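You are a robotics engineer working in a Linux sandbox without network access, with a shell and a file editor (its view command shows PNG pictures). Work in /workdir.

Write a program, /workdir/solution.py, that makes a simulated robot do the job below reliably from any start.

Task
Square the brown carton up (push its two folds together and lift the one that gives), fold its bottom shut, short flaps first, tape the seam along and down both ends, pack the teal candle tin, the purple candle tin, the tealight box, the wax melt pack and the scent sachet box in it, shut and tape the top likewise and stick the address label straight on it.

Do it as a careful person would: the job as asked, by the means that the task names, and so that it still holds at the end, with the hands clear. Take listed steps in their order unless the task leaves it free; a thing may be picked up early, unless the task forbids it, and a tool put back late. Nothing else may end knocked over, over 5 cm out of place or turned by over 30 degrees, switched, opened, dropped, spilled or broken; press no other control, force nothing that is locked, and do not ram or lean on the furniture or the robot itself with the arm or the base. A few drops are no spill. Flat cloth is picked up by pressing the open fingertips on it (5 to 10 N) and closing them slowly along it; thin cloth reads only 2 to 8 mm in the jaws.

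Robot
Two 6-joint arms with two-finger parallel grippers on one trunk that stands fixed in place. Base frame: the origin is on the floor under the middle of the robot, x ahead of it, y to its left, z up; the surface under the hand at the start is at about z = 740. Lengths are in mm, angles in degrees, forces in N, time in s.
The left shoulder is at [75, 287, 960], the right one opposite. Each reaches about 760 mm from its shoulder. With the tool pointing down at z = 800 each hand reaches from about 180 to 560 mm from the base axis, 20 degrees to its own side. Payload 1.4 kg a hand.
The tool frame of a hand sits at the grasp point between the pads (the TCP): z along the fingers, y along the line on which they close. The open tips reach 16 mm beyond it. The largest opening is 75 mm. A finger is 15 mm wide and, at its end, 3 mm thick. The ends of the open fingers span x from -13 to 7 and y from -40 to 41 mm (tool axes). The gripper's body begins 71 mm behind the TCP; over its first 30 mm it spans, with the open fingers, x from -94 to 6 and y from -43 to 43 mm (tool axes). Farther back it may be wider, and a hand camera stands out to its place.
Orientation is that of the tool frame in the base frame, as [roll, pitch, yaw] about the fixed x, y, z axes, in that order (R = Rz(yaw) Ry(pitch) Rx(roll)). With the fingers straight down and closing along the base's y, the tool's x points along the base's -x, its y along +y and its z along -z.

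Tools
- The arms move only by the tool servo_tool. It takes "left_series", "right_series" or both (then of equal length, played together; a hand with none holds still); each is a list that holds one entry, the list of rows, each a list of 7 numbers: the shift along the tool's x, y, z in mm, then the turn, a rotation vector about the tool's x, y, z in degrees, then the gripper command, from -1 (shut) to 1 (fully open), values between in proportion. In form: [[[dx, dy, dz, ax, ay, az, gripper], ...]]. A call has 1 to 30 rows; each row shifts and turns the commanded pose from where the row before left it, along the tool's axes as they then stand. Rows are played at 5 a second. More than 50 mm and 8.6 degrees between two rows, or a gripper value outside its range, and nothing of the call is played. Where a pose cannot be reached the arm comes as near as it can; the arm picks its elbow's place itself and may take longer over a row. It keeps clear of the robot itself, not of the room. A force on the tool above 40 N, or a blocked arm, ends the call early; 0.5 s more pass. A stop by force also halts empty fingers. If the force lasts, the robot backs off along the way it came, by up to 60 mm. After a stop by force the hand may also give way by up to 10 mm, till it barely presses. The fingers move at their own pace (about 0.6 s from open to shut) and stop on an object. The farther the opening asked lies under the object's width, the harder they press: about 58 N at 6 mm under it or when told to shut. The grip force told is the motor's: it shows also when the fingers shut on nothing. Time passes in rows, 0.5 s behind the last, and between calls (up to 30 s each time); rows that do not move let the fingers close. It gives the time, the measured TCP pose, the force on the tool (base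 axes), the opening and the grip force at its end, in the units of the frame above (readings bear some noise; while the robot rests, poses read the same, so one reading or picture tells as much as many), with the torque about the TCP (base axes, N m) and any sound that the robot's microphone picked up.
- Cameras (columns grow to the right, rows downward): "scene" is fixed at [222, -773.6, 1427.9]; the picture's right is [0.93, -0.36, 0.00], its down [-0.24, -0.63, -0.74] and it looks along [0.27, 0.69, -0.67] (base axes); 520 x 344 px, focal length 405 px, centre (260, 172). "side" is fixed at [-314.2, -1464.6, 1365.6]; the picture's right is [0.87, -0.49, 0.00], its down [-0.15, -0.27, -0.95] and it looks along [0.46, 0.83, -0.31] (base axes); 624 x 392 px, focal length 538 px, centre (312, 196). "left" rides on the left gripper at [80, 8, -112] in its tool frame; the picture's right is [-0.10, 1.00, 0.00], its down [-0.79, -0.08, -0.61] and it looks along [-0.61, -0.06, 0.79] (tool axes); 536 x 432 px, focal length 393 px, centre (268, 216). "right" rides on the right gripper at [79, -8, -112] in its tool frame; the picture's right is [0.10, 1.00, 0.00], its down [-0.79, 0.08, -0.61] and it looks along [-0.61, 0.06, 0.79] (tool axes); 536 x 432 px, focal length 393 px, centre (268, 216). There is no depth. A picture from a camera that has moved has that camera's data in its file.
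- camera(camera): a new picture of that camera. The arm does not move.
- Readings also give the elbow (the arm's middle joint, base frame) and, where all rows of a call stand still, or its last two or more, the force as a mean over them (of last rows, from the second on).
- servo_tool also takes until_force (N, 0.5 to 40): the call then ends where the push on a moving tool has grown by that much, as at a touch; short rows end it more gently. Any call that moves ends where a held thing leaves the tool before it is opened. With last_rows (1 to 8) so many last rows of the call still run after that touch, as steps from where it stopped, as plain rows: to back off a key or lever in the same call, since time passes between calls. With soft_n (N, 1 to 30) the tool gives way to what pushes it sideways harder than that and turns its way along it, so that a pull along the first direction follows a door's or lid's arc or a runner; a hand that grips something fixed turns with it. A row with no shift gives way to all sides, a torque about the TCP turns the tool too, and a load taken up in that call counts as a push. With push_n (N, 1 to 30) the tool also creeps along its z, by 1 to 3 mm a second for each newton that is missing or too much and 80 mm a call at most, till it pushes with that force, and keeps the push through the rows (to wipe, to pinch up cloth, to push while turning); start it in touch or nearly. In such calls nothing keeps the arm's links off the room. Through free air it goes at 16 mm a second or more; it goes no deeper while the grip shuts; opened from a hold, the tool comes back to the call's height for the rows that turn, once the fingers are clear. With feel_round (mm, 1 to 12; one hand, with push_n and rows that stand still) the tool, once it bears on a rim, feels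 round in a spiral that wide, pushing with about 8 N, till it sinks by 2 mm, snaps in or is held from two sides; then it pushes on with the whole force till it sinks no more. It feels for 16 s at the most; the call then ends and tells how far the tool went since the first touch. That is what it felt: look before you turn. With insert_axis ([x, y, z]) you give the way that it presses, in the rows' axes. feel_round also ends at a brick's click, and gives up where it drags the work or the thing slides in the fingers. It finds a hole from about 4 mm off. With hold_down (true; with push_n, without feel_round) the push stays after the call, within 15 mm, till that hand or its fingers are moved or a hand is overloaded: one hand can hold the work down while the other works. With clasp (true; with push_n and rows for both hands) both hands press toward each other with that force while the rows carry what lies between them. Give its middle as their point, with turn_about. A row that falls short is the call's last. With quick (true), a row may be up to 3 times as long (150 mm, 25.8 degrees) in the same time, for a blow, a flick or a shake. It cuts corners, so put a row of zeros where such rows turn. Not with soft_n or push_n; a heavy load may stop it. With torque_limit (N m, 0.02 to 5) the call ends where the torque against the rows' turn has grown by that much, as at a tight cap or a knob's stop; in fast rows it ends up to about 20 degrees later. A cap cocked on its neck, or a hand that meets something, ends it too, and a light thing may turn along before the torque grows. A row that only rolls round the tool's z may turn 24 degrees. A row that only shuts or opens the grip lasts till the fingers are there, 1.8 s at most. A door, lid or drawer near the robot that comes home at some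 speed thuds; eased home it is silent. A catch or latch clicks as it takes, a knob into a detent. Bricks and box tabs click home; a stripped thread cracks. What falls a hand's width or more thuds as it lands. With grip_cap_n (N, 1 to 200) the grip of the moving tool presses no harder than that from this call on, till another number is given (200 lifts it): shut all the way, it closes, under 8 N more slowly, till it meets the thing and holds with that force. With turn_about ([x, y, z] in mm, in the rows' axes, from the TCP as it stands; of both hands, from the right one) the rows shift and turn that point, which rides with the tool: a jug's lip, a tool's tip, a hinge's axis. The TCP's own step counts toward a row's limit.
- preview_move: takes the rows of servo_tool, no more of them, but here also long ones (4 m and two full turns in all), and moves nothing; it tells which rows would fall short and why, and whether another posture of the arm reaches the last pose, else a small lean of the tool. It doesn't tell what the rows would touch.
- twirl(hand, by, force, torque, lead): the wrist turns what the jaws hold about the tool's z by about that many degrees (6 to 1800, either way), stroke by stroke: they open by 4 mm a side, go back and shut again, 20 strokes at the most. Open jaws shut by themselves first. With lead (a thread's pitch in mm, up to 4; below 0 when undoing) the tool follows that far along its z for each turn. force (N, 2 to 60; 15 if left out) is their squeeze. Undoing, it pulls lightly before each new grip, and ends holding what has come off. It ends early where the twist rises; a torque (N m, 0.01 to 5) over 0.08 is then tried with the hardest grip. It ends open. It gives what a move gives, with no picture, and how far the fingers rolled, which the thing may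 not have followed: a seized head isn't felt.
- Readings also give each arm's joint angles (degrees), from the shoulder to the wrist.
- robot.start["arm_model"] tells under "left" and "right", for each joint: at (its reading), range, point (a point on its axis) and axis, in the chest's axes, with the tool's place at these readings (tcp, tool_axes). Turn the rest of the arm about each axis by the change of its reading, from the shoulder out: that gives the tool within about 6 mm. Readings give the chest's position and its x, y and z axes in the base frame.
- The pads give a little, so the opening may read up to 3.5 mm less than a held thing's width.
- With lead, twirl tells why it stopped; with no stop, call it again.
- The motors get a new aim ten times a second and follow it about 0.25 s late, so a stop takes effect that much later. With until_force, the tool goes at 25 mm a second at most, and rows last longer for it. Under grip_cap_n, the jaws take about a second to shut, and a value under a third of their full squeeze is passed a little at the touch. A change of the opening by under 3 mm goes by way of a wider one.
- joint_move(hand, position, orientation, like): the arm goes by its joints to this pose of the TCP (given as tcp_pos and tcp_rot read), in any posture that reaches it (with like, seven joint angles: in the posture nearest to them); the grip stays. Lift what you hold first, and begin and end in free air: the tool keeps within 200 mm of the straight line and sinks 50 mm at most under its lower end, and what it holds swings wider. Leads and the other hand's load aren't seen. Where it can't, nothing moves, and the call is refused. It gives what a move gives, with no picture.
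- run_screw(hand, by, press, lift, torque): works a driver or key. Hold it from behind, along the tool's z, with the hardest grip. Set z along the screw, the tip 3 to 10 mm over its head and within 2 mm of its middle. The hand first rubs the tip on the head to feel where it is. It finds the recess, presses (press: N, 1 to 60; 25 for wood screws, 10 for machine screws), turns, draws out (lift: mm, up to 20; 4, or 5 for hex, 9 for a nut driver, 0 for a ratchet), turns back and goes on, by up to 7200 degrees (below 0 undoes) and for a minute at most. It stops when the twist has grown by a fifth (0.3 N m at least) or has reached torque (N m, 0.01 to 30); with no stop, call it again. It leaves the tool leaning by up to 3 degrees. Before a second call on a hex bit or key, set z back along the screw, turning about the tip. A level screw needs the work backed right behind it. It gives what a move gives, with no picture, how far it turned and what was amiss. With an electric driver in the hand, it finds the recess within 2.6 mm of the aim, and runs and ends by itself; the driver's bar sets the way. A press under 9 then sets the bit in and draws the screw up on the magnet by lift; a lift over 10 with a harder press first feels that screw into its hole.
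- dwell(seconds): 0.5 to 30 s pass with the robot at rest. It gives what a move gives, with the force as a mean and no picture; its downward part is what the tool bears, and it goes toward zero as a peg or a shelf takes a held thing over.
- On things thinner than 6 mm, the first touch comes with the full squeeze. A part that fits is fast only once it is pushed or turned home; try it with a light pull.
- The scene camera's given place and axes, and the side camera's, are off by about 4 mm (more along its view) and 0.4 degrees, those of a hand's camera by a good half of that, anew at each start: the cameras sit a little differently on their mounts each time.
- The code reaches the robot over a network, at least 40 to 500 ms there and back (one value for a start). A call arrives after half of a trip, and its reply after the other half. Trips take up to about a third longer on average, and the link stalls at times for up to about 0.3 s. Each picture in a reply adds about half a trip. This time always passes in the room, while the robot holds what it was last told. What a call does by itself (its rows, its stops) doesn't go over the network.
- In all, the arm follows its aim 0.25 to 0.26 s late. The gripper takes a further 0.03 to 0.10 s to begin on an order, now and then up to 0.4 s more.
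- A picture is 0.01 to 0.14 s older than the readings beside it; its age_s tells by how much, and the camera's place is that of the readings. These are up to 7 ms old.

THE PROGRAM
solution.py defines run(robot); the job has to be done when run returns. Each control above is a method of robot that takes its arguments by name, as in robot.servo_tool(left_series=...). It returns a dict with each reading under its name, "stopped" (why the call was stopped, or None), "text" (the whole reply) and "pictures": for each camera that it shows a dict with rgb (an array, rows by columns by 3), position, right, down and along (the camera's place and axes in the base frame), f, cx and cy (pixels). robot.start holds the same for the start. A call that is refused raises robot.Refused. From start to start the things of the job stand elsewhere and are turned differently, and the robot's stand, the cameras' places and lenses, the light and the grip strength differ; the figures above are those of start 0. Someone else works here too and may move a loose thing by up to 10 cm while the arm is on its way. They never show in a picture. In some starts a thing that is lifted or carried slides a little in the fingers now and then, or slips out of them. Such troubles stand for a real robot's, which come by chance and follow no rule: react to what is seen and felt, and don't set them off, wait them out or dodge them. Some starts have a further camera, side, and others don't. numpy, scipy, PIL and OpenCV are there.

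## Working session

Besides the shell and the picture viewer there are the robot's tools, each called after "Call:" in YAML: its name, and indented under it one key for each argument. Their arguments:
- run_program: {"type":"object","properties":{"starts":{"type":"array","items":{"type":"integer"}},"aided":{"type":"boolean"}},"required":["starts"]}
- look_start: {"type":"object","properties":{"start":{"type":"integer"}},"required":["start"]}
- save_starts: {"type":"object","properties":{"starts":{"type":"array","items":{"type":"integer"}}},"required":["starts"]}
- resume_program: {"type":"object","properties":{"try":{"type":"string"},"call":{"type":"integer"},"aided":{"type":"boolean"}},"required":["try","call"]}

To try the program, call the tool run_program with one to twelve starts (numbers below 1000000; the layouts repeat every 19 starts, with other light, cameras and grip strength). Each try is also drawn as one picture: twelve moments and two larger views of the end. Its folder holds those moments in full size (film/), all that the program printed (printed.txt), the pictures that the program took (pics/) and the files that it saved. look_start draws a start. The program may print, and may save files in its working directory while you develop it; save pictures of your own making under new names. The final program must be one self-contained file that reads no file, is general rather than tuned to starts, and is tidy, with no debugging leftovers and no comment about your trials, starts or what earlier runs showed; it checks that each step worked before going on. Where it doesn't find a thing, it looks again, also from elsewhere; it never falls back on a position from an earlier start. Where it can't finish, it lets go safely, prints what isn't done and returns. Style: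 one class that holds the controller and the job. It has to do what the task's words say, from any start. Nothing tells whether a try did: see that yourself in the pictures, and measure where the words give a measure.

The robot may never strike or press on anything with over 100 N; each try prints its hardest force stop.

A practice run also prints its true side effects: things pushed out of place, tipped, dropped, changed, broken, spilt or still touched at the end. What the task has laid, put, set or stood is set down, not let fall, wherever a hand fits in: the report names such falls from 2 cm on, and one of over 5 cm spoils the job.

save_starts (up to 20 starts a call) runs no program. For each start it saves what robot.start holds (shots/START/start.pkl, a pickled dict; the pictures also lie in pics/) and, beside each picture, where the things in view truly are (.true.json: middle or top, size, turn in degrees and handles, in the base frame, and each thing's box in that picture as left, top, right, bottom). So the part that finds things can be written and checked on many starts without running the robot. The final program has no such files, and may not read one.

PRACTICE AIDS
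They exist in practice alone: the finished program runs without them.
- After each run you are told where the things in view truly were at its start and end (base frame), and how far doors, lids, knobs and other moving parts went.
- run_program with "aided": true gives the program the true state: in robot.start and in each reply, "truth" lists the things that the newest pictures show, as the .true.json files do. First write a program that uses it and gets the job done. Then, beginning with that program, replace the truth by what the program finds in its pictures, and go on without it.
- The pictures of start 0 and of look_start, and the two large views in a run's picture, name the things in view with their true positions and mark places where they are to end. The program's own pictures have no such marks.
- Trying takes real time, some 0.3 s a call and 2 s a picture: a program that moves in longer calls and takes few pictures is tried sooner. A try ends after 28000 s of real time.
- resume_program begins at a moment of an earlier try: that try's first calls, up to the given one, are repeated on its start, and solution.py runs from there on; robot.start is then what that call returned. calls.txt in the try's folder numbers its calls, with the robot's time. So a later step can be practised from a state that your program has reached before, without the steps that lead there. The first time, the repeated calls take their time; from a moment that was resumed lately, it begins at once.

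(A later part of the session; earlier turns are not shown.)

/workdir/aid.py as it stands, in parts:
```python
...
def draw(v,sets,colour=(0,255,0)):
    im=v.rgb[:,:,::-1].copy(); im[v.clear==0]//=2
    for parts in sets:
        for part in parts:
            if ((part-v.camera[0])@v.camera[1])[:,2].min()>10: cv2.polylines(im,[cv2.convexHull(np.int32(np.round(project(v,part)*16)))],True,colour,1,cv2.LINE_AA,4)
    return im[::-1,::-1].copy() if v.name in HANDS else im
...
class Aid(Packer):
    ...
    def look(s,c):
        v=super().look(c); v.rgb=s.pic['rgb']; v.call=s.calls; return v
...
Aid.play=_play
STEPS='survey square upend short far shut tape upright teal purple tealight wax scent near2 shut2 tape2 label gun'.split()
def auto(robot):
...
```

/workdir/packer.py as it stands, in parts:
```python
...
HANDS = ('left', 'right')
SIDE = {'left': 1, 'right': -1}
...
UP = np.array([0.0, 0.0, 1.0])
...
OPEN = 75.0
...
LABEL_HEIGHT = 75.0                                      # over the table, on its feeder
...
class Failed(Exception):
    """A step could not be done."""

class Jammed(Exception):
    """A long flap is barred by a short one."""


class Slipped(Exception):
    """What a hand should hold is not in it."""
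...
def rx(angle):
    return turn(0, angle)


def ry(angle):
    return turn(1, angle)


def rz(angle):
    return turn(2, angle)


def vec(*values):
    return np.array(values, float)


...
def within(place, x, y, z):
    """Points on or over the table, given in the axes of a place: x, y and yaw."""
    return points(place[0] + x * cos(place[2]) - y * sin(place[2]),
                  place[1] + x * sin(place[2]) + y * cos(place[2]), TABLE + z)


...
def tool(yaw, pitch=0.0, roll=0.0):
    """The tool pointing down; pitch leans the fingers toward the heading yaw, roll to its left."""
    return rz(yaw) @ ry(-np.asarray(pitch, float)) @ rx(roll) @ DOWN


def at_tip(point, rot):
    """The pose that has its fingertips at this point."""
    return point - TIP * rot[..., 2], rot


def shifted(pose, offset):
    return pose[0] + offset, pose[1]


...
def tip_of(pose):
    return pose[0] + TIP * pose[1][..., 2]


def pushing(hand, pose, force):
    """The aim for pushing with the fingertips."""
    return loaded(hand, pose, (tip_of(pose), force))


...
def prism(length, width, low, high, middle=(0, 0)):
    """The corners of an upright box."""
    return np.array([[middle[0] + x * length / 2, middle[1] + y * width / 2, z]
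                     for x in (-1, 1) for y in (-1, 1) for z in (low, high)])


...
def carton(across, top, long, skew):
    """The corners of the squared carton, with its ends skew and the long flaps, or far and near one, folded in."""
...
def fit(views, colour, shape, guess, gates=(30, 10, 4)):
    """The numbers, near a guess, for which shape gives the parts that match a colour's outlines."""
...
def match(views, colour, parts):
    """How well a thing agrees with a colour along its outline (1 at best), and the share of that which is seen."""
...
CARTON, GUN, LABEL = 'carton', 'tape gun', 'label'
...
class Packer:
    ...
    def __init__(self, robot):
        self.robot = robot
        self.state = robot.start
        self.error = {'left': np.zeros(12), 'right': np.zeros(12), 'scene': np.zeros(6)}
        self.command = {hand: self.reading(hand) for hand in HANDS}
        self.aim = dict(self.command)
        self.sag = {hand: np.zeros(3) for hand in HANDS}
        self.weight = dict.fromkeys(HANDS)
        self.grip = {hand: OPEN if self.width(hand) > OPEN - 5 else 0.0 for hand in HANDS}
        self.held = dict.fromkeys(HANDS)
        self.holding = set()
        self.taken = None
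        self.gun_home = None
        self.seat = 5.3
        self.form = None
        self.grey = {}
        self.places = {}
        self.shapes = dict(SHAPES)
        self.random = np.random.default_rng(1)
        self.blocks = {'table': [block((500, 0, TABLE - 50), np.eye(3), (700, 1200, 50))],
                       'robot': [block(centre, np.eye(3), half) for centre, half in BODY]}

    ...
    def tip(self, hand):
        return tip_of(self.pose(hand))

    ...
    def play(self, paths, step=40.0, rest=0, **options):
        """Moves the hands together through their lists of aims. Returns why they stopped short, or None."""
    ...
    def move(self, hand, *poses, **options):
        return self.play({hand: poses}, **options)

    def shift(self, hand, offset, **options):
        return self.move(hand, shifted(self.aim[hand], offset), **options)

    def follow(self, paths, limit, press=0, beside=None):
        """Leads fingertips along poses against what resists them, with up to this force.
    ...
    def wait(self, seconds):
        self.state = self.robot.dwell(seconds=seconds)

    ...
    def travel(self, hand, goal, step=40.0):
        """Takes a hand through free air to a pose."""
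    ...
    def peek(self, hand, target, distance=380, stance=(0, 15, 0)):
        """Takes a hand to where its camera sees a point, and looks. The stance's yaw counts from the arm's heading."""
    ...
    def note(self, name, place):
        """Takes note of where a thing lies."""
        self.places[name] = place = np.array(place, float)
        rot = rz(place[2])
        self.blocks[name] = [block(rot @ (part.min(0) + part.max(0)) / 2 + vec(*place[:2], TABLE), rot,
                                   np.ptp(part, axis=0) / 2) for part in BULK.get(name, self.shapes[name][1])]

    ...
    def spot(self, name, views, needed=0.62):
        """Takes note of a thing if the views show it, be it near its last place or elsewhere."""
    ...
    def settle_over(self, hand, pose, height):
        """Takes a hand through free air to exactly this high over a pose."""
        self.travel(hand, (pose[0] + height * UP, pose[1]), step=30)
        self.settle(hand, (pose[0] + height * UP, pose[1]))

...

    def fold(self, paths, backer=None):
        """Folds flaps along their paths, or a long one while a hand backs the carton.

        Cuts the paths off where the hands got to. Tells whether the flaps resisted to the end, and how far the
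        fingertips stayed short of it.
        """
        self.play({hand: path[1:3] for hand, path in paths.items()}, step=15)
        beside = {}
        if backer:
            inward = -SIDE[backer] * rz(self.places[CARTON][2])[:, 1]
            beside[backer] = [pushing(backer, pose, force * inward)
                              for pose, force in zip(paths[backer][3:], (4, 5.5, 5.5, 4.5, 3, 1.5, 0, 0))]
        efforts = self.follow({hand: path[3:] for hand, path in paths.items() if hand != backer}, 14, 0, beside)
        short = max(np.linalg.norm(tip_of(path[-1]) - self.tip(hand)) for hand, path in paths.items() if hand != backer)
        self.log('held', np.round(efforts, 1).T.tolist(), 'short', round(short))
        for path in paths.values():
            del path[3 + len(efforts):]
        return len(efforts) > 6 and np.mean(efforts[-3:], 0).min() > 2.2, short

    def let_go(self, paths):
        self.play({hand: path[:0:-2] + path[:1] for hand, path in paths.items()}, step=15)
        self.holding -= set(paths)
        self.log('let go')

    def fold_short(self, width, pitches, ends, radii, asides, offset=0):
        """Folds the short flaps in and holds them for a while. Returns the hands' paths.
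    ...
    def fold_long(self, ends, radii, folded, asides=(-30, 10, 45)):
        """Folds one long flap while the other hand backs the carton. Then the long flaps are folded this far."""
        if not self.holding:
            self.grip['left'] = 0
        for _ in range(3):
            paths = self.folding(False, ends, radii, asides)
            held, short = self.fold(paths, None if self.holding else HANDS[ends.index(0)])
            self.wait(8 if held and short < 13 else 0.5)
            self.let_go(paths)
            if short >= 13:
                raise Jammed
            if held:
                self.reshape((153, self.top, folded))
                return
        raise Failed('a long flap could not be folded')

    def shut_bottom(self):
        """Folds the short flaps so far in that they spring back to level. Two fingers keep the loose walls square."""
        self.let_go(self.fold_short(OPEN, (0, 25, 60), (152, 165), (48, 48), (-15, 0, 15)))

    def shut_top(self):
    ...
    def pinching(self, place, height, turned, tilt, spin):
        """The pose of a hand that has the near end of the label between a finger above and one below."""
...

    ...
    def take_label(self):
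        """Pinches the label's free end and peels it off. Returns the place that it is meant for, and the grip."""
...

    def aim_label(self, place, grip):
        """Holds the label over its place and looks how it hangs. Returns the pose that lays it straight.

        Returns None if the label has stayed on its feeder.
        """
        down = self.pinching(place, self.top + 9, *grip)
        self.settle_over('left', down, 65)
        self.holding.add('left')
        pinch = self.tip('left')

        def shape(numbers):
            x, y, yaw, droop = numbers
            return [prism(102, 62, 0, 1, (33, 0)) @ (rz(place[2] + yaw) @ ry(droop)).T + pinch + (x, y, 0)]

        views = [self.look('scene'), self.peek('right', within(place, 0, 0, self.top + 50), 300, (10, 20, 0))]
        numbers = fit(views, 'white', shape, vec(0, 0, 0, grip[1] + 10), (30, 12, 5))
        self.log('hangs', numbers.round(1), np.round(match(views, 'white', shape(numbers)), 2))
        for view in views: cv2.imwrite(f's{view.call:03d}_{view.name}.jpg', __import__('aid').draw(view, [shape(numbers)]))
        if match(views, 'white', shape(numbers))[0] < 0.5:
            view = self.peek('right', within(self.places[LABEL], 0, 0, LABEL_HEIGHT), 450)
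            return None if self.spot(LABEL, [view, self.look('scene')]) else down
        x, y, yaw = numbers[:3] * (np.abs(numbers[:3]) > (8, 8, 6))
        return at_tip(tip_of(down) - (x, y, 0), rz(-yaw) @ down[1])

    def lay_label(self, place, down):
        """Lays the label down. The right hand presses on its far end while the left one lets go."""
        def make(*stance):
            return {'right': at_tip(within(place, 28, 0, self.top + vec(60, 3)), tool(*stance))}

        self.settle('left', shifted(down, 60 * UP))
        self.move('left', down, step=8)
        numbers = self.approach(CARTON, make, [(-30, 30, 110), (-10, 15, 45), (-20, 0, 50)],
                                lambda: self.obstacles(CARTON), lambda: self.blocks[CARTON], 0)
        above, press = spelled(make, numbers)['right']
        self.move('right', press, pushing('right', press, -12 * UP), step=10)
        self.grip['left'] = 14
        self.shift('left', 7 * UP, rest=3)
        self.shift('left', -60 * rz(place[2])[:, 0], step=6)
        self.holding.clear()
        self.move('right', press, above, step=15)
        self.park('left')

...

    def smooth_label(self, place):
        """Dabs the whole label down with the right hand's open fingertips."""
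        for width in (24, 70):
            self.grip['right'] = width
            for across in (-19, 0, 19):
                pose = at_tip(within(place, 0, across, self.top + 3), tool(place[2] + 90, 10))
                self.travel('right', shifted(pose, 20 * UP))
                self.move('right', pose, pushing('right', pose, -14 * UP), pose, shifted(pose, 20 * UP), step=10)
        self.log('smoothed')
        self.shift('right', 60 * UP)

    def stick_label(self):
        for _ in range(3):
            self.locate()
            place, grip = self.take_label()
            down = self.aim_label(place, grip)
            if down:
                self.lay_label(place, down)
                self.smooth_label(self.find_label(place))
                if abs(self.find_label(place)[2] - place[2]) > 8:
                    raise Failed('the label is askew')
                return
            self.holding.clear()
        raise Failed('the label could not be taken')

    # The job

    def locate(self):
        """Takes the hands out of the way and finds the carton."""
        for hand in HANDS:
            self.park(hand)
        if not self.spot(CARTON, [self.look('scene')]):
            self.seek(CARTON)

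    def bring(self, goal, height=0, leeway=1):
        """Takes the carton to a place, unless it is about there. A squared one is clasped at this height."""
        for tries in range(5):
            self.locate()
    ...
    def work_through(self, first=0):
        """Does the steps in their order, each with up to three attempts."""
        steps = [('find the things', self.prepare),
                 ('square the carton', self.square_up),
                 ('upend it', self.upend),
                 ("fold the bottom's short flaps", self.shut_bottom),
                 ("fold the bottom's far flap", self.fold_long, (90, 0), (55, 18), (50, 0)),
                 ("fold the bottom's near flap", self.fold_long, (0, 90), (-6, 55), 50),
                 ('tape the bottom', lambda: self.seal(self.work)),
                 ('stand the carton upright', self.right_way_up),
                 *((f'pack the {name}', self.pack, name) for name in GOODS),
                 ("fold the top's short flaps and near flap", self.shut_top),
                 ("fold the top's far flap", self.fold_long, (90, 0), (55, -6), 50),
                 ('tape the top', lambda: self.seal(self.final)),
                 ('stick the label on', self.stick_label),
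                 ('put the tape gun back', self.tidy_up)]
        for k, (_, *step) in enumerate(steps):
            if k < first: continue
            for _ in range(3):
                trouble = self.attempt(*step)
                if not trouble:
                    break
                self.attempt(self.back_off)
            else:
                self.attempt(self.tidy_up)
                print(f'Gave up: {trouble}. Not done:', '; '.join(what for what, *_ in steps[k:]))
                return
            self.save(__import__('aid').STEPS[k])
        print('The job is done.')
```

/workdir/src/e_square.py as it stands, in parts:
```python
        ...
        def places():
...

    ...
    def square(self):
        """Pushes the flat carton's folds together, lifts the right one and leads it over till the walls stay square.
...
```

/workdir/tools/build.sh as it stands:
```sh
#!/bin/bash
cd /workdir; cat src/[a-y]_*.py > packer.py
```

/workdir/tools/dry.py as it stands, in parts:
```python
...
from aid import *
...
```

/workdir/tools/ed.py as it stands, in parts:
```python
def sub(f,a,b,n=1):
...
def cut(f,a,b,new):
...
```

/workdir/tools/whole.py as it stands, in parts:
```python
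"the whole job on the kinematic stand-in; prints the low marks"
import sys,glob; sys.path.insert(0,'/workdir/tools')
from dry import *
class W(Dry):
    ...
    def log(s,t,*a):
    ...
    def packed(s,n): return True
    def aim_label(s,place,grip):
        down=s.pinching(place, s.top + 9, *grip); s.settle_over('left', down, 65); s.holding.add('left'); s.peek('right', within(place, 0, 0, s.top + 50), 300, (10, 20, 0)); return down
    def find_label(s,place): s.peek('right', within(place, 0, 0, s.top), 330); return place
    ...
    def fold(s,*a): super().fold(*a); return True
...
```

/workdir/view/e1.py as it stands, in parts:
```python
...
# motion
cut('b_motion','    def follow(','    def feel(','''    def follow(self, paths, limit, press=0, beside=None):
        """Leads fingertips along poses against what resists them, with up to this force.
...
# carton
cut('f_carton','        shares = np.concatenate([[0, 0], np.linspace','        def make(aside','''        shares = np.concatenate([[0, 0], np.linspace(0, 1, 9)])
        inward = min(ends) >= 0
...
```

```bash
cd /workdir; cat > /tmp/e2.py <<'E'
import sys; sys.path.insert(0,'/workdir/tools')
from ed import *
sub('a_head','''class Jammed(Exception):
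    """A long flap is barred by a short one."""


''','')
cut('f_carton','    def fold(self, paths','    def let_go','''    def fold(self, paths, backer=None):
        """Folds flaps along their paths, or a long one while a hand backs the carton.

        Cuts the paths off where the hands got to. Tells whether the flaps resisted to the end, and by how much
        the fingertips missed their ends, as they do when a flap jams and the carton gives way instead.
        """
        self.play({hand: path[1:3] for hand, path in paths.items()}, step=15)
        folders = {hand: path[3:] for hand, path in paths.items() if hand != backer}
        ends = {hand: tip_of(folders[hand][-1]) if hand in folders else self.tip(hand) for hand in HANDS}
        beside = {}
        if backer:
            inward = -SIDE[backer] * rz(self.places[CARTON][2])[:, 1]
            beside[backer] = [pushing(backer, pose, force * inward)
                              for pose, force in zip(paths[backer][3:], (4, 5.5, 5.5, 4.5, 3, 1.5, 0, 0))]
        efforts = self.follow(folders, 14, 0, beside)
        misses = [np.linalg.norm(ends[hand] - self.tip(hand)) for hand in HANDS]
        self.log('held', np.round(efforts, 1).T.tolist(), 'miss', np.round(misses))
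        for path in paths.values():
            del path[3 + len(efforts):]
        return len(efforts) > 6 and np.mean(efforts[-3:], 0).min() > 2.2, sum(misses)

''')
sub('f_carton',"""            held, short = self.fold(paths, None if self.holding else HANDS[ends.index(0)])
            self.wait(8 if held and short < 13 else 0.5)
            self.let_go(paths)
            if short >= 13:
                raise Jammed
""","""            held, miss = self.fold(paths, None if self.holding else HANDS[ends.index(0)])
            self.wait(8 if held and miss < 36 else 0.5)
            self.let_go(paths)
            if miss >= 36:
                break
""")
sub('f_carton','''        """Folds the short flaps so far in that they spring back to level. Two fingers keep the loose walls square."""
        self.let_go(self.fold_short(OPEN, (0, 25, 60), (152, 165), (48, 48), (-15, 0, 15)))
''','''        """Folds the short flaps so far in that they spring back to level, and the far long flap over them.

        The left hand pushes with two fingers, which keeps the loose walls square.
        """
        self.let_go(self.fold_short(OPEN, (0, 25, 60), (152, 165), (48, 48), (-15, 0, 15)))
        self.fold_long((90, 0), (55, 18), (50, 0))
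''')
sub('h_job','''                 ("fold the bottom's short flaps", self.shut_bottom),
                 ("fold the bottom's far flap", self.fold_long, (90, 0), (55, 18), (50, 0)),
''','''                 ("fold the bottom's short flaps and far flap", self.shut_bottom),
''')
sub('h_job',"""                 ('stick the label on', self.stick_label),
""","""                 ('lay the label on', self.stick_label),
                 ('press it down straight', self.smooth_label),
""")
sub('b_motion',"        self.gun_home = None\n","        self.gun_home = None\n        self.label = None\n")
cut('g_label','    def aim_label','    def lay_label','''    def aim_label(self, place, grip):
        """Holds the label over its place and looks how it hangs. Returns the pose that lays it straight.

        Returns None if the label has stayed on its feeder.
        """
        down = self.pinching(place, self.top + 9, *grip)
        self.settle_over('left', down, 65)
        self.holding.add('left')
        pinch = self.tip('left')

        def shape(numbers):
            *shift, yaw, droop, roll = numbers
            return [prism(102, 62, 0, 1, (33, 0)) @ (rz(place[2] + yaw) @ ry(droop) @ rx(roll)).T + pinch + shift]

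        views = [self.peek('right', within(place, 0, 0, self.top + 50), 300, (10, 20, 0))]
        numbers = fit(views, 'white', shape, vec(0, 0, 0, 0, grip[1] + 10, 0), (30, 12, 5))
        agreed = match(views, 'white', shape(numbers))[0]
        self.log('hangs', numbers.round(1), round(agreed, 2))
        for view in views: cv2.imwrite(f's{view.call:03d}_{view.name}.jpg', __import__('aid').draw(view, [shape(numbers)]))
        if agreed > 0.93 and abs(numbers[3]) > 7:
            return at_tip(tip_of(down), rz(-numbers[3]) @ down[1])
        if agreed < 0.45:
            before = self.places[LABEL]
            view = self.peek('right', within(before, 0, 0, LABEL_HEIGHT), 450)
            if self.spot(LABEL, [view, self.look('scene')]) and np.abs(self.places[LABEL] - before).max() < 40:
                return None
            self.note(LABEL, before)
        return down

''')
cut('g_label','    def smooth_label',None,'''    def stick_label(self):
        """Takes the label from its feeder and lays it on the carton."""
        for _ in range(3):
            self.locate()
            self.label, grip = self.take_label()
            down = self.aim_label(self.label, grip)
            if down:
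                self.lay_label(self.label, down)
                return
            self.holding.clear()
        raise Failed('the label could not be taken')

    def smooth_label(self):
        """Dabs the whole label down with the right hand's open fingertips, and checks that it lies straight."""
        place = self.find_label(self.label)
        for width in (24, 70):
            self.grip['right'] = width
            for across in (-19, 0, 19):
                pose = at_tip(within(place, 0, across, self.top + 3), tool(place[2] + 90, 10))
                self.travel('right', shifted(pose, 20 * UP))
                self.move('right', pose, pushing('right', pose, -14 * UP), pose, shifted(pose, 20 * UP), step=10)
        self.log('smoothed')
        self.shift('right', 60 * UP)
        if abs(self.find_label(place)[2] - self.label[2]) > 10:
            raise Failed('the label is askew')
''')
E
python3 /tmp/e2.py; sed -i "s/STEPS='survey square upend short far shut tape upright teal purple tealight wax scent near2 shut2 tape2 label gun'/STEPS='survey square upend far shut tape upright teal purple tealight wax scent near2 shut2 tape2 laid label gun'/" aid.py; cat tools/w.sh tools/full.py; cat tools/whole.py 2>/dev/null | head -60; sed -n '/def free_places/,/def reshape/p' src/e_square.py
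```

```text
#!/bin/bash
cd /workdir; tools/build.sh; export OMP_NUM_THREADS=1; A=(); B=(); k=0; for s in "$@"; do if ((k++%2)); then B+=($s); else A+=($s); fi; done
python tools/whole.py ${A[@]} > view/w1.txt 2>&1 & python tools/whole.py ${B[@]} > view/w2.txt 2>&1; wait
cat view/w1.txt view/w2.txt | grep -v -E '^ *$|^ +[~^]+$' | sed 's/fake: out of range/OOR/' | uniq -w 8 | cut -c1-220
import sys; sys.path.insert(0,'/workdir')
from aid import *
class A(Aid):
    def shut_top(s):
        if s.test: s.test=0; s.flare()
        super().shut_top()
@main
def run(robot):
    p=A(robot); p.test=int(robot.start['left_tcp_pos'][0])%3==0; GOODSLOG[0]=LABELLOG[0]=1; p.work_through()
"the whole job on the kinematic stand-in; prints the low marks"
import sys,glob; sys.path.insert(0,'/workdir/tools')
from dry import *
class W(Dry):
        super().__init__(path); s.seen=[]; s.low=[]; s.w={}; s.gun_home=None; s.seat=5.3; s.form=None; s.left_edge=max(s.left_edge,s.places[CARTON][1]+670); s.__dict__.pop('zone',0)
    def survey(s): pass
    def save(s,n): s.low.append('|'+n)
    def plan(s,make,ranges,solid,touched=(),width=None):
        x,m=Packer.plan(s,make,ranges,solid,touched,width); who=make.__qualname__.split('.')[1]
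        if m<0.55 and hasattr(s,'zone') and who not in('peek','carrying','stage') or s.inap and who=='carrying' and m<0.55:
            s.low.append(f'{who}:{m:.2f}')
            if m<LOUD:
                paths=spelled(make,x)
                for h in paths: s.low.append('\n     '+why(s,h,paths[h],solid,touched,width,paths.get(OTHER[h]))+'\n')
        return x,m
    inap=False
    def approach(s,name,*a,**k):
        s.inap=True; s.name=name
        try: return super().approach(name,*a,**k)
        finally: s.inap=False
    def width(s,h): return s.grip[h] if s.grip[h] else (s.size(s.name)[1] if s.name in GOODS else 22 if s.name==GUN else 2.5)
    name=None; grip={"left":75,"right":75}
    def inspect(s,*forms):
        for h in HANDS: s.park(h)
        f=SEALED if forms[0]==LYING and s.top==153 else forms[0]; s.reshape(f); return f
    def find_seam(s): pass
    def log(s,t,*a):
        if t=='trouble': s.low.append(a[0][-300:])
    def taped(s):
        s.peek('right', s.on_carton(50, 0, 0), 380, (60, 20, 0)); s.peek('left', s.on_carton(-HALF_LONG, 0, -30), 300, (0, 45, 0)); return True
    def packed(s,n): return True
    def aim_label(s,place,grip):
        down=s.pinching(place, s.top + 9, *grip); s.settle_over('left', down, 65); s.holding.add('left'); s.peek('right', within(place, 0, 0, s.top + 50), 300, (10, 20, 0)); return down
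    def find_label(s,place): s.peek('right', within(place, 0, 0, s.top), 330); return place
    def align_roller(s):
        s.roller=(ROLLER-GUN_GRIP)@tool(*s.mount[1:]); s.travel('right',s.taping(150,25,0))
    def tape_up(s): s.move('right',s.taping(145,-68,0)); s.move('right',s.taping(120,14,0)); s.move('right',s.taping(45,14,12)); return 14
    def tape_down(s,level):
        for r in TAPING: s.move('right',s.taping(*r))
        s.move('right',s.taping(-150,-65,45))
    def span(s): s.k=getattr(s,'k',0)+1; return -20*s.k if s.sq else 0
    sq=False
    def prise(s,*a): return True
    def fold(s,*a): super().fold(*a); return True
    def contrasts(s,ends=False): return [np.zeros(3)]
LOUD=0.2
if __name__=='__main__':
  for n in sys.argv[1:]:
    d=sorted(glob.glob(f'/workdir/runs/*_start{n}/survey.state'))[-1]; p=W(d.split('runs/')[1][:-6]); t=time.time()
    try: p.work_through()
    except Exception: p.low.append(traceback.format_exc(limit=-3)[-400:])
    print(n,'flat',p.flat.round(),'work',p.work.round(),'final',p.final.round(),f'{time.time()-t:.0f}s\n  ',' '.join(p.low).replace('|survey ','').replace('|teal |purple |tealight |wax |scent','|goods'))
    def free_places(self, name, needs, places, dislike=0):
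        """These places, those in front that are near the first and keep some points on the table and clear of things."""
        spots = within(places.T[..., None], *needs)
        room = clearance(spots, 0, self.obstacles('table', name, CARTON, *GOODS))
        overhang = self.front - np.where(needs[2] < 20, spots[..., 0], 999).min(1)
        cost = np.linalg.norm((places - places[0]) * (1, 1, 3), axis=1) + dislike
        return places[(cost + 12 * np.maximum(25 - room, 0) + 4 * np.maximum(overhang, 0)).argsort()]

    def lay_out(self):
        """Chooses the places for the work, for its end and for squaring the carton, and the zone that they take up."""
        turning = np.hstack([area((-80, 80), (-50, 50), 10), area((-100, 100), (-75, 140), 25),
                             area((-150, 150), (-100, 60), 40)])
        taping = np.hstack([turning, area((-220, -110), (-32, 32), 50), area((110, 200), (-32, 32), 40)])
        out = np.clip(self.front - 310, 0, 50)
        places = grid((400 + out, -160 + out, 0), [(390, 450), (-230, -110), (-1, 1)])
        places[:, 2] += -56 + 0.06 * (places[:, 0] - 400) + 0.1 * np.minimum(places[:, 1] + 170, 0)
        self.work = self.free_places(CARTON, taping, places)[0]
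        self.final = self.free_places(CARTON, taping, grid((435, -200, -64), [(425, 450), (-235, -175), (-67, -62)]))[0]
        gun = area((-170, 165), (-70, 65), 25)
        nearest = max(350, self.front + 60)
        self.ready = self.free_places(GUN, gun, grid((max(400, nearest + 10), -600, 34),
                                                     [(nearest, max(430, nearest + 20)), (-640, -570), (28, 40)]))[0]
        hands = area((-325, 280), (-40, 95), 20)
        self.flat = self.flat_place(hands)
        swept = [within(self.work, *turning), within(self.flat, *hands), within(self.places[GUN], *gun),
                 within(self.ready, *gun), within(self.work, *area((-30, 150), (140, 260), 0))]
        swept += [within(place, *area((-181, 181), (-125, 125), 0)) for place in self.between(self.flat, (0, 0.5, 1)).T]
        self.zone = cKDTree(np.vstack(swept)[:, :2])

    def flat_place(self, hands):
        """A place at which the hands have room to square the carton, with few of the goods at the points they pass."""
        places = grid((max(self.front + 100, 400), -215, -88), [(285, 435), (-320, -200), (-98, -78)], 7)
        spots = within(places.T[..., None], *hands)
        dislike = 150 * cramped(places.T) + 70 * sum(clearance(spots, 0, self.blocks[name]) < 15 for name in GOODS)
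        places = self.free_places(CARTON, area((-181, 181), (-60, 125), 10), places, dislike)
        stances = np.array([(yaw, pitch) * 2 for yaw in (-8, 0, 8) for pitch in (0, 12, 25)]).T[..., None]
        marks = [self.rate(self.opening(place)[0](*stances), self.obstacles('table', CARTON, *GOODS),
                           self.blocks['table'], 0).min(0).max() for place in places]
        return places[np.minimum(marks, 0.7).argmax()]

    def reshape(self, form, skew=0):
```

```bash
cd /workdir; sed -i "s/    def fold(s,\*a): super().fold(\*a); return True/    def fold(s,*a): super().fold(*a); return True,0\n    def centre_opening(s): pass/; s/s.gun_home=None; s.seat/s.gun_home=None; s.label=None; s.seat/; s/replace('|survey ','')/replace('|survey ','').replace('|square |upend |far |shut |tape |upright','|..').replace('|near2 |shut2 |tape2 |laid |label |gun','|end')/" tools/whole.py; time tools/w.sh 1 2 3 6 7 9 10 11 13 16 17 18 2>&1 | cut -c1-200
```

```text
The job is done.
1 flat [ 385. -260.  -95.] work [ 390. -170.  -56.] final [ 431. -235.  -64.] 27s
   |square stand_up:0.40 stand_up:0.40 |upend folding:0.28 |far |shut |tape |upright |goods |near2 |shut2 hold_aside:-0.17 
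     left slack 12@0 q[38. 63. 52. 22. 48.  4.]; solid 66 label ball -17 moment 0; touched 21 carton ball -42 moment 0; gap 19@5
     right slack 5@12 q[ 55.  -4. 155. -45. 125. -21.]; solid 10 table ball -63 moment 12; touched 72 carton ball -10 moment 12; gap 19@5
 |tape2 |laid |label |gun
The job is done.
3 flat [ 310. -320.  -95.] work [ 390. -200.  -60.] final [ 425. -235.  -67.] 36s
   opening:0.35 |square stand_up:-0.49 
     left slack 13@8 q[ 60.  40.  54.  35.  97. -19.]; solid 104 table ball -35 moment 1; touched 21 0 ball -41 moment 4; gap 15@7
 stand_up:0.55 |upend folding:0.38 |far |shut |tape |upright |teal |purple carrying:0.30 |tealight |wax |scent |end
The job is done.
7 flat [ 435. -215.  -88.] work [ 434. -126.  -54.] final [ 435. -200.  -64.] 26s
   |square |upend folding:0.33 |far |shut handling:0.50 handling:0.50 |tape |upright |teal carrying:0.54 |purple |tealight |wax |scent folding:0.52 |end
The job is done.
10 flat [ 410. -220.  -78.] work [ 400. -160.  -56.] final [ 435. -200.  -64.] 28s
   |square stand_up:-0.05 
     left slack 13@8 q[ 56.  38.  54.  43. 101. -16.]; solid 106 table ball -35 moment 1; touched 23 0 ball -41 moment 4; gap -1@8
 |upend folding:0.38 |far |shut |tape |upright |teal |purple |tealight carrying:0.26 |wax |scent |end
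The job is done.
13 flat [ 410. -220.  -95.] work [ 400. -160.  -56.] final [ 435. -200.  -64.] 27s
   |square |upend folding:0.40 |far |shut |tape |upright |goods |end
The job is done.
17 flat [ 435. -200.  -85.] work [ 438. -122.  -54.] final [ 435. -200.  -64.] 25s
   |square |upend folding:0.44 |far |shut |tape |upright |goods |end
Gave up: the tape gun could not be laid in its place. Not done: put the tape gun back
2 flat [ 335. -240.  -95.] work [ 405. -230.  -61.] final [ 425. -220.  -65.] 58s
   |square stand_up:-0.56 
     left slack 4@0 q[ 87.  19. 156. -70. 123. -68.]; solid 100 teal candle tin ball -35 moment 1; touched 22 0 ball -41 moment 5; gap -34@9
 stand_up:0.31 |upend folding:0.32 |far |shut handling:-4.71 
     right slack -99@0 q[ -43.   nan   nan   nan   88. -154.]; gap nan@0
 handling:-3.08 
     right slack -35@0 q[ -43.   45.   73.   66.   88. -153.]; solid 164 tealight box ball -29 moment 1; touched 50 table ball -42 moment 1; gap 620@0
 handling:-0.96 
     right slack -9@0 q[ -41.   47.   71.   66.   86. -127.]; solid 157 tealight box ball -29 moment 1; touched 50 table ball -42 moment 1; gap 620@0
 handling:-0.96 
     right slack -9@0 q[ -41.   47.   71.   66.   86. -127.]; solid 157 tealight box ball -29 moment 1; touched 50 table ball -42 moment 1; gap 620@0
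 |tape |upright |goods |near2 |shut2 |tape2 |laid |label handling:-3.08 
     right slack -35@2 q[ -43.   51.   79.   54.   88. -153.]; solid 184 carton ball -29 moment 2; touched 50 table ball -42 moment 1; gap 621@3
 handling:-0.96 
     right slack -9@2 q[ -41.   53.   77.   54.   86. -127.]; solid 191 carton ball -30 moment 2; touched 50 table ball -42 moment 1; gap 621@3
 handling:0.45 handling:0.45 handling:-3.08 
     right slack -35@2 q[ -43.   51.   79.   54.   88. -153.]; solid 180 poster ball -33 moment 1; touched 50 table ball -42 moment 1; gap 621@3
 handling:-0.96 
     right slack -9@2 q[ -41.   53.   77.   54.   86. -127.]; solid 160 poster ball -29 moment 1; touched 50 table ball -42 moment 1; gap 621@3
 handling:-0.84 
     right slack -8@2 q[ -40.   63.   56.   64.   86. -126.]; solid 160 poster ball -29 moment 1; touched 50 table ball -42 moment 1; gap 632@3
 handling:-3.08 
     right slack -35@2 q[ -43.   51.   79.   54.   88. -153.]; solid 166 poster ball -49 moment 1; touched 50 table ball -42 moment 1; gap 621@3
 handling:-0.96 
     right slack -9@2 q[ -41.   53.   77.   54.   86. -127.]; solid 162 poster ball -33 moment 1; touched 50 table ball -42 moment 1; gap 621@3
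 handling:-0.84 
     right slack -8@0 q[ -40.   59.   48.   76.   86. -126.]; solid 162 poster ball -33 moment 1; touched 50 table ball -42 moment 1; gap 632@0
 handling:-3.08 
     right slack -35@2 q[ -43.   51.   79.   54.   88. -153.]; solid 166 poster ball -49 moment 1; touched 50 table ball -42 moment 1; gap 621@3
 handling:-0.96 
     right slack -9@2 q[ -41.   53.   77.   54.   86. -127.]; solid 162 poster ball -33 moment 1; touched 50 table ball -42 moment 1; gap 621@3
 handling:-0.84 
     right slack -8@0 q[ -40.   59.   48.   76.   86. -126.]; solid 162 poster ball -33 moment 1; touched 50 table ball -42 moment 1; gap 632@0
 handling:-3.08 
     right slack -35@2 q[ -43.   51.   79.   54.   88. -153.]; solid 166 poster ball -49 moment 1; touched 50 table ball -42 moment 1; gap 621@3
 handling:-0.96 
     right slack -9@2 q[ -41.   53.   77.   54.   86. -127.]; solid 162 poster ball -33 moment 1; touched 50 table ball -42 moment 1; gap 621@3
 handling:-0.84 
     right slack -8@0 q[ -40.   59.   48.   76.   86. -126.]; solid 162 poster ball -33 moment 1; touched 50 table ball -42 moment 1; gap 632@0
 handling:-3.08 
     right slack -35@2 q[ -43.   51.   79.   54.   88. -153.]; solid 166 poster ball -49 moment 1; touched 50 table ball -42 moment 1; gap 621@3
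 handling:-0.96 
     right slack -9@2 q[ -41.   53.   77.   54.   86. -127.]; solid 162 poster ball -33 moment 1; touched 50 table ball -42 moment 1; gap 621@3
 handling:-0.84 
     right slack -8@0 q[ -40.   59.   48.   76.   86. -126.]; solid 162 poster ball -33 moment 1; touched 50 table ball -42 moment 1; gap 632@0
 handling:-3.08 
     right slack -35@2 q[ -43.   51.   79.   54.   88. -153.]; solid 166 poster ball -49 moment 1; touched 50 table ball -42 moment 1; gap 621@3
 handling:-0.96 
     right slack -9@2 q[ -41.   53.   77.   54.   86. -127.]; solid 162 poster ball -33 moment 1; touched 50 table ball -42 moment 1; gap 621@3
 handling:-0.84 
     right slack -8@0 q[ -40.   59.   48.   76.   86. -126.]; solid 162 poster ball -33 moment 1; touched 50 table ball -42 moment 1; gap 632@0
 handling:-3.08 
     right slack -35@2 q[ -43.   51.   79.   54.   88. -153.]; solid 166 poster ball -49 moment 1; touched 50 table ball -42 moment 1; gap 621@3
 handling:-0.96 
     right slack -9@2 q[ -41.   53.   77.   54.   86. -127.]; solid 162 poster ball -33 moment 1; touched 50 table ball -42 moment 1; gap 621@3
 handling:-0.84 
     right slack -8@0 q[ -40.   59.   48.   76.   86. -126.]; solid 162 poster ball -33 moment 1; touched 50 table ball -42 moment 1; gap 632@0
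 handling:-3.08 
     right slack -35@2 q[ -43.   51.   79.   54.   88. -153.]; solid 166 poster ball -49 moment 1; touched 50 table ball -42 moment 1; gap 621@3
 handling:-0.96 
     right slack -9@2 q[ -41.   53.   77.   54.   86. -127.]; solid 162 poster ball -33 moment 1; touched 50 table ball -42 moment 1; gap 621@3
 handling:-0.84 
     right slack -8@0 q[ -40.   59.   48.   76.   86. -126.]; solid 162 poster ball -33 moment 1; touched 50 table ball -42 moment 1; gap 632@0
 handling:-3.08 
     right slack -35@2 q[ -43.   51.   79.   54.   88. -153.]; solid 166 poster ball -49 moment 1; touched 50 table ball -42 moment 1; gap 621@3
 handling:-0.96 
     right slack -9@2 q[ -41.   53.   77.   54.   86. -127.]; solid 162 poster ball -33 moment 1; touched 50 table ball -42 moment 1; gap 621@3
 handling:-0.84 
     right slack -8@0 q[ -40.   59.   48.   76.   86. -126.]; solid 162 poster ball -33 moment 1; touched 50 table ball -42 moment 1; gap 632@0
  File "/workdir/packer.py", line 2403, in tidy_up
    self.bring_gun(self.gun_home)
  File "/workdir/packer.py", line 2027, in bring_gun
    raise Failed('the tape gun could not be laid in its place')
packer.Failed: the tape gun could not be laid in its place
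 handling:-3.08 
     right slack -35@2 q[ -43.   51.   79.   54.   88. -153.]; solid 166 poster ball -49 moment 1; touched 50 table ball -42 moment 1; gap 621@3
 handling:-0.96 
     right slack -9@2 q[ -41.   53.   77.   54.   86. -127.]; solid 162 poster ball -33 moment 1; touched 50 table ball -42 moment 1; gap 621@3
 handling:-0.84 
     right slack -8@0 q[ -40.   59.   48.   76.   86. -126.]; solid 162 poster ball -33 moment 1; touched 50 table ball -42 moment 1; gap 632@0
 handling:-3.08 
     right slack -35@2 q[ -43.   51.   79.   54.   88. -153.]; solid 166 poster ball -49 moment 1; touched 50 table ball -42 moment 1; gap 621@3
 handling:-0.96 
     right slack -9@2 q[ -41.   53.   77.   54.   86. -127.]; solid 162 poster ball -33 moment 1; touched 50 table ball -42 moment 1; gap 621@3
 handling:-0.84 
     right slack -8@0 q[ -40.   59.   48.   76.   86. -126.]; solid 162 poster ball -33 moment 1; touched 50 table ball -42 moment 1; gap 632@0
 handling:-3.08 
     right slack -35@2 q[ -43.   51.   79.   54.   88. -153.]; solid 166 poster ball -49 moment 1; touched 50 table ball -42 moment 1; gap 621@3
 handling:-0.96 
     right slack -9@2 q[ -41.   53.   77.   54.   86. -127.]; solid 162 poster ball -33 moment 1; touched 50 table ball -42 moment 1; gap 621@3
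 handling:-0.84 
     right slack -8@0 q[ -40.   59.   48.   76.   86. -126.]; solid 162 poster ball -33 moment 1; touched 50 table ball -42 moment 1; gap 632@0
 handling:-3.08 
     right slack -35@2 q[ -43.   51.   79.   54.   88. -153.]; solid 166 poster ball -49 moment 1; touched 50 table ball -42 moment 1; gap 621@3
 handling:-0.96 
     right slack -9@2 q[ -41.   53.   77.   54.   86. -127.]; solid 162 poster ball -33 moment 1; touched 50 table ball -42 moment 1; gap 621@3
 handling:-0.84 
     right slack -8@0 q[ -40.   59.   48.   76.   86. -126.]; solid 162 poster ball -33 moment 1; touched 50 table ball -42 moment 1; gap 632@0
 handling:-3.08 
     right slack -35@2 q[ -43.   51.   79.   54.   88. -153.]; solid 166 poster ball -49 moment 1; touched 50 table ball -42 moment 1; gap 621@3
 handling:-0.96 
     right slack -9@2 q[ -41.   53.   77.   54.   86. -127.]; solid 162 poster ball -33 moment 1; touched 50 table ball -42 moment 1; gap 621@3
 handling:-0.84 
     right slack -8@0 q[ -40.   59.   48.   76.   86. -126.]; solid 162 poster ball -33 moment 1; touched 50 table ball -42 moment 1; gap 632@0
 handling:-3.08 
     right slack -35@2 q[ -43.   51.   79.   54.   88. -153.]; solid 166 poster ball -49 moment 1; touched 50 table ball -42 moment 1; gap 621@3
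 handling:-0.96 
     right slack -9@2 q[ -41.   53.   77.   54.   86. -127.]; solid 162 poster ball -33 moment 1; touched 50 table ball -42 moment 1; gap 621@3
 handling:-0.84 
     right slack -8@0 q[ -40.   59.   48.   76.   86. -126.]; solid 162 poster ball -33 moment 1; touched 50 table ball -42 moment 1; gap 632@0
 handling:-3.08 
     right slack -35@2 q[ -43.   51.   79.   54.   88. -153.]; solid 166 poster ball -49 moment 1; touched 50 table ball -42 moment 1; gap 621@3
 handling:-0.96 
     right slack -9@2 q[ -41.   53.   77.   54.   86. -127.]; solid 162 poster ball -33 moment 1; touched 50 table ball -42 moment 1; gap 621@3
 handling:-0.84 
     right slack -8@0 q[ -40.   59.   48.   76.   86. -126.]; solid 162 poster ball -33 moment 1; touched 50 table ball -42 moment 1; gap 632@0
 handling:-3.08 
     right slack -35@2 q[ -43.   51.   79.   54.   88. -153.]; solid 166 poster ball -49 moment 1; touched 50 table ball -42 moment 1; gap 621@3
 handling:-0.96 
     right slack -9@2 q[ -41.   53.   77.   54.   86. -127.]; solid 162 poster ball -33 moment 1; touched 50 table ball -42 moment 1; gap 621@3
 handling:-0.84 
     right slack -8@0 q[ -40.   59.   48.   76.   86. -126.]; solid 162 poster ball -33 moment 1; touched 50 table ball -42 moment 1; gap 632@0
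 handling:-3.08 
     right slack -35@2 q[ -43.   51.   79.   54.   88. -153.]; solid 166 poster ball -49 moment 1; touched 50 table ball -42 moment 1; gap 621@3
 handling:-0.96 
     right slack -9@2 q[ -41.   53.   77.   54.   86. -127.]; solid 162 poster ball -33 moment 1; touched 50 table ball -42 moment 1; gap 621@3
 handling:-0.84 
     right slack -8@0 q[ -40.   59.   48.   76.   86. -126.]; solid 162 poster ball -33 moment 1; touched 50 table ball -42 moment 1; gap 632@0
 handling:-3.08 
     right slack -35@2 q[ -43.   51.   79.   54.   88. -153.]; solid 166 poster ball -49 moment 1; touched 50 table ball -42 moment 1; gap 621@3
 handling:-0.96 
     right slack -9@2 q[ -41.   53.   77.   54.   86. -127.]; solid 162 poster ball -33 moment 1; touched 50 table ball -42 moment 1; gap 621@3
 handling:-0.84 
     right slack -8@0 q[ -40.   59.   48.   76.   86. -126.]; solid 162 poster ball -33 moment 1; touched 50 table ball -42 moment 1; gap 632@0
  File "/workdir/packer.py", line 2403, in tidy_up
    self.bring_gun(self.gun_home)
  File "/workdir/packer.py", line 2027, in bring_gun
    raise Failed('the tape gun could not be laid in its place')
packer.Failed: the tape gun could not be laid in its place
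 handling:-3.08 
     right slack -35@2 q[ -43.   51.   79.   54.   88. -153.]; solid 166 poster ball -49 moment 1; touched 50 table ball -42 moment 1; gap 621@3
 handling:-0.96 
     right slack -9@2 q[ -41.   53.   77.   54.   86. -127.]; solid 162 poster ball -33 moment 1; touched 50 table ball -42 moment 1; gap 621@3
 handling:-0.84 
     right slack -8@0 q[ -40.   59.   48.   76.   86. -126.]; solid 162 poster ball -33 moment 1; touched 50 table ball -42 moment 1; gap 632@0
 handling:-3.08 
     right slack -35@2 q[ -43.   51.   79.   54.   88. -153.]; solid 166 poster ball -49 moment 1; touched 50 table ball -42 moment 1; gap 621@3
 handling:-0.96 
     right slack -9@2 q[ -41.   53.   77.   54.   86. -127.]; solid 162 poster ball -33 moment 1; touched 50 table ball -42 moment 1; gap 621@3
 handling:-0.84 
     right slack -8@0 q[ -40.   59.   48.   76.   86. -126.]; solid 162 poster ball -33 moment 1; touched 50 table ball -42 moment 1; gap 632@0
 handling:-3.08 
     right slack -35@2 q[ -43.   51.   79.   54.   88. -153.]; solid 166 poster ball -49 moment 1; touched 50 table ball -42 moment 1; gap 621@3
 handling:-0.96 
     right slack -9@2 q[ -41.   53.   77.   54.   86. -127.]; solid 162 poster ball -33 moment 1; touched 50 table ball -42 moment 1; gap 621@3
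 handling:-0.84 
     right slack -8@0 q[ -40.   59.   48.   76.   86. -126.]; solid 162 poster ball -33 moment 1; touched 50 table ball -42 moment 1; gap 632@0
 handling:-3.08 
     right slack -35@2 q[ -43.   51.   79.   54.   88. -153.]; solid 166 poster ball -49 moment 1; touched 50 table ball -42 moment 1; gap 621@3
 handling:-0.96 
     right slack -9@2 q[ -41.   53.   77.   54.   86. -127.]; solid 162 poster ball -33 moment 1; touched 50 table ball -42 moment 1; gap 621@3
 handling:-0.84 
     right slack -8@0 q[ -40.   59.   48.   76.   86. -126.]; solid 162 poster ball -33 moment 1; touched 50 table ball -42 moment 1; gap 632@0
 handling:-3.08 
     right slack -35@2 q[ -43.   51.   79.   54.   88. -153.]; solid 166 poster ball -49 moment 1; touched 50 table ball -42 moment 1; gap 621@3
 handling:-0.96 
     right slack -9@2 q[ -41.   53.   77.   54.   86. -127.]; solid 162 poster ball -33 moment 1; touched 50 table ball -42 moment 1; gap 621@3
 handling:-0.84 
     right slack -8@0 q[ -40.   59.   48.   76.   86. -126.]; solid 162 poster ball -33 moment 1; touched 50 table ball -42 moment 1; gap 632@0
 handling:-3.08 
     right slack -35@2 q[ -43.   51.   79.   54.   88. -153.]; solid 166 poster ball -49 moment 1; touched 50 table ball -42 moment 1; gap 621@3
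 handling:-0.96 
     right slack -9@2 q[ -41.   53.   77.   54.   86. -127.]; solid 162 poster ball -33 moment 1; touched 50 table ball -42 moment 1; gap 621@3
 handling:-0.84 
     right slack -8@0 q[ -40.   59.   48.   76.   86. -126.]; solid 162 poster ball -33 moment 1; touched 50 table ball -42 moment 1; gap 632@0
 handling:-3.08 
     right slack -35@2 q[ -43.   51.   79.   54.   88. -153.]; solid 166 poster ball -49 moment 1; touched 50 table ball -42 moment 1; gap 621@3
 handling:-0.96 
     right slack -9@2 q[ -41.   53.   77.   54.   86. -127.]; solid 162 poster ball -33 moment 1; touched 50 table ball -42 moment 1; gap 621@3
 handling:-0.84 
     right slack -8@0 q[ -40.   59.   48.   76.   86. -126.]; solid 162 poster ball -33 moment 1; touched 50 table ball -42 moment 1; gap 632@0
 handling:-3.08 
     right slack -35@2 q[ -43.   51.   79.   54.   88. -153.]; solid 166 poster ball -49 moment 1; touched 50 table ball -42 moment 1; gap 621@3
 handling:-0.96 
     right slack -9@2 q[ -41.   53.   77.   54.   86. -127.]; solid 162 poster ball -33 moment 1; touched 50 table ball -42 moment 1; gap 621@3
 handling:-0.84 
     right slack -8@0 q[ -40.   59.   48.   76.   86. -126.]; solid 162 poster ball -33 moment 1; touched 50 table ball -42 moment 1; gap 632@0
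 handling:-3.08 
     right slack -35@2 q[ -43.   51.   79.   54.   88. -153.]; solid 166 poster ball -49 moment 1; touched 50 table ball -42 moment 1; gap 621@3
 handling:-0.96 
     right slack -9@2 q[ -41.   53.   77.   54.   86. -127.]; solid 162 poster ball -33 moment 1; touched 50 table ball -42 moment 1; gap 621@3
 handling:-0.84 
     right slack -8@0 q[ -40.   59.   48.   76.   86. -126.]; solid 162 poster ball -33 moment 1; touched 50 table ball -42 moment 1; gap 632@0
 handling:-3.08 
     right slack -35@2 q[ -43.   51.   79.   54.   88. -153.]; solid 166 poster ball -49 moment 1; touched 50 table ball -42 moment 1; gap 621@3
 handling:-0.96 
     right slack -9@2 q[ -41.   53.   77.   54.   86. -127.]; solid 162 poster ball -33 moment 1; touched 50 table ball -42 moment 1; gap 621@3
 handling:-0.84 
     right slack -8@0 q[ -40.   59.   48.   76.   86. -126.]; solid 162 poster ball -33 moment 1; touched 50 table ball -42 moment 1; gap 632@0
  File "/workdir/packer.py", line 2403, in tidy_up
    self.bring_gun(self.gun_home)
  File "/workdir/packer.py", line 2027, in bring_gun
    raise Failed('the tape gun could not be laid in its place')
packer.Failed: the tape gun could not be laid in its place
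 handling:-3.08 
     right slack -35@2 q[ -43.   51.   79.   54.   88. -153.]; solid 166 poster ball -49 moment 1; touched 50 table ball -42 moment 1; gap 621@3
 handling:-0.96 
     right slack -9@2 q[ -41.   53.   77.   54.   86. -127.]; solid 162 poster ball -33 moment 1; touched 50 table ball -42 moment 1; gap 621@3
 handling:-0.84 
     right slack -8@0 q[ -40.   59.   48.   76.   86. -126.]; solid 162 poster ball -33 moment 1; touched 50 table ball -42 moment 1; gap 632@0
 handling:-3.08 
     right slack -35@2 q[ -43.   51.   79.   54.   88. -153.]; solid 166 poster ball -49 moment 1; touched 50 table ball -42 moment 1; gap 621@3
 handling:-0.96 
     right slack -9@2 q[ -41.   53.   77.   54.   86. -127.]; solid 162 poster ball -33 moment 1; touched 50 table ball -42 moment 1; gap 621@3
 handling:-0.84 
     right slack -8@0 q[ -40.   59.   48.   76.   86. -126.]; solid 162 poster ball -33 moment 1; touched 50 table ball -42 moment 1; gap 632@0
 handling:-3.08 
     right slack -35@2 q[ -43.   51.   79.   54.   88. -153.]; solid 166 poster ball -49 moment 1; touched 50 table ball -42 moment 1; gap 621@3
 handling:-0.96 
     right slack -9@2 q[ -41.   53.   77.   54.   86. -127.]; solid 162 poster ball -33 moment 1; touched 50 table ball -42 moment 1; gap 621@3
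 handling:-0.84 
     right slack -8@0 q[ -40.   59.   48.   76.   86. -126.]; solid 162 poster ball -33 moment 1; touched 50 table ball -42 moment 1; gap 632@0
 handling:-3.08 
     right slack -35@2 q[ -43.   51.   79.   54.   88. -153.]; solid 166 poster ball -49 moment 1; touched 50 table ball -42 moment 1; gap 621@3
 handling:-0.96 
     right slack -9@2 q[ -41.   53.   77.   54.   86. -127.]; solid 162 poster ball -33 moment 1; touched 50 table ball -42 moment 1; gap 621@3
 handling:-0.84 
     right slack -8@0 q[ -40.   59.   48.   76.   86. -126.]; solid 162 poster ball -33 moment 1; touched 50 table ball -42 moment 1; gap 632@0
 handling:-3.08 
     right slack -35@2 q[ -43.   51.   79.   54.   88. -153.]; solid 166 poster ball -49 moment 1; touched 50 table ball -42 moment 1; gap 621@3
 handling:-0.96 
     right slack -9@2 q[ -41.   53.   77.   54.   86. -127.]; solid 162 poster ball -33 moment 1; touched 50 table ball -42 moment 1; gap 621@3
 handling:-0.84 
     right slack -8@0 q[ -40.   59.   48.   76.   86. -126.]; solid 162 poster ball -33 moment 1; touched 50 table ball -42 moment 1; gap 632@0
 handling:-3.08 
     right slack -35@2 q[ -43.   51.   79.   54.   88. -153.]; solid 166 poster ball -49 moment 1; touched 50 table ball -42 moment 1; gap 621@3
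 handling:-0.96 
     right slack -9@2 q[ -41.   53.   77.   54.   86. -127.]; solid 162 poster ball -33 moment 1; touched 50 table ball -42 moment 1; gap 621@3
 handling:-0.84 
     right slack -8@0 q[ -40.   59.   48.   76.   86. -126.]; solid 162 poster ball -33 moment 1; touched 50 table ball -42 moment 1; gap 632@0
 handling:-3.08 
     right slack -35@2 q[ -43.   51.   79.   54.   88. -153.]; solid 166 poster ball -49 moment 1; touched 50 table ball -42 moment 1; gap 621@3
 handling:-0.96 
     right slack -9@2 q[ -41.   53.   77.   54.   86. -127.]; solid 162 poster ball -33 moment 1; touched 50 table ball -42 moment 1; gap 621@3
 handling:-0.84 
     right slack -8@0 q[ -40.   59.   48.   76.   86. -126.]; solid 162 poster ball -33 moment 1; touched 50 table ball -42 moment 1; gap 632@0
 handling:-3.08 
     right slack -35@2 q[ -43.   51.   79.   54.   88. -153.]; solid 166 poster ball -49 moment 1; touched 50 table ball -42 moment 1; gap 621@3
 handling:-0.96 
     right slack -9@2 q[ -41.   53.   77.   54.   86. -127.]; solid 162 poster ball -33 moment 1; touched 50 table ball -42 moment 1; gap 621@3
 handling:-0.84 
     right slack -8@0 q[ -40.   59.   48.   76.   86. -126.]; solid 162 poster ball -33 moment 1; touched 50 table ball -42 moment 1; gap 632@0
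 handling:-3.08 
     right slack -35@2 q[ -43.   51.   79.   54.   88. -153.]; solid 166 poster ball -49 moment 1; touched 50 table ball -42 moment 1; gap 621@3
 handling:-0.96 
     right slack -9@2 q[ -41.   53.   77.   54.   86. -127.]; solid 162 poster ball -33 moment 1; touched 50 table ball -42 moment 1; gap 621@3
 handling:-0.84 
     right slack -8@0 q[ -40.   59.   48.   76.   86. -126.]; solid 162 poster ball -33 moment 1; touched 50 table ball -42 moment 1; gap 632@0
 handling:-3.08 
     right slack -35@2 q[ -43.   51.   79.   54.   88. -153.]; solid 166 poster ball -49 moment 1; touched 50 table ball -42 moment 1; gap 621@3
 handling:-0.96 
     right slack -9@2 q[ -41.   53.   77.   54.   86. -127.]; solid 162 poster ball -33 moment 1; touched 50 table ball -42 moment 1; gap 621@3
 handling:-0.84 
     right slack -8@0 q[ -40.   59.   48.   76.   86. -126.]; solid 162 poster ball -33 moment 1; touched 50 table ball -42 moment 1; gap 632@0
  File "/workdir/packer.py", line 2403, in tidy_up
    self.bring_gun(self.gun_home)
  File "/workdir/packer.py", line 2027, in bring_gun
    raise Failed('the tape gun could not be laid in its place')
packer.Failed: the tape gun could not be laid in its place
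The job is done.
6 flat [ 385. -200.  -88.] work [ 400. -160.  -56.] final [ 435. -200.  -64.] 28s
   |square |upend folding:0.37 |far |shut |tape |upright |goods |end
The job is done.
9 flat [ 435. -220.  -95.] work [ 400. -160.  -56.] final [ 435. -200.  -64.] 26s
   |square |upend folding:0.40 |far |shut |tape |upright |goods folding:0.55 |end
The job is done.
11 flat [ 360. -220.  -95.] work [ 400. -160.  -56.] final [ 435. -200.  -64.] 26s
   |square stand_up:0.12 
     left slack 7@0 q[ 82.  21. 153. -70. 119. -70.]; solid 100 purple candle tin ball -10 moment 1; touched 22 0 ball -41 moment 5; gap -29@7
 |upend folding:0.39 |far |shut |tape |upright |goods |near2 |shut2 hold_aside:0.41 |tape2 |laid |label |gun
The job is done.
16 flat [ 435. -215.  -88.] work [ 446. -114.  -53.] final [ 438. -198.  -64.] 23s
   |square |upend folding:0.45 |far |shut |tape |upright |goods |near2 |shut2 hold_aside:0.38 |tape2 |laid |label |gun
The job is done.
18 flat [ 410. -220.  -78.] work [ 400. -160.  -56.] final [ 435. -200.  -64.] 30s
   opening:0.53 |square |upend folding:0.43 |far |shut |tape |upright |goods |end
real	3m11.531s
user	5m40.297s
sys	0m4.905s
```

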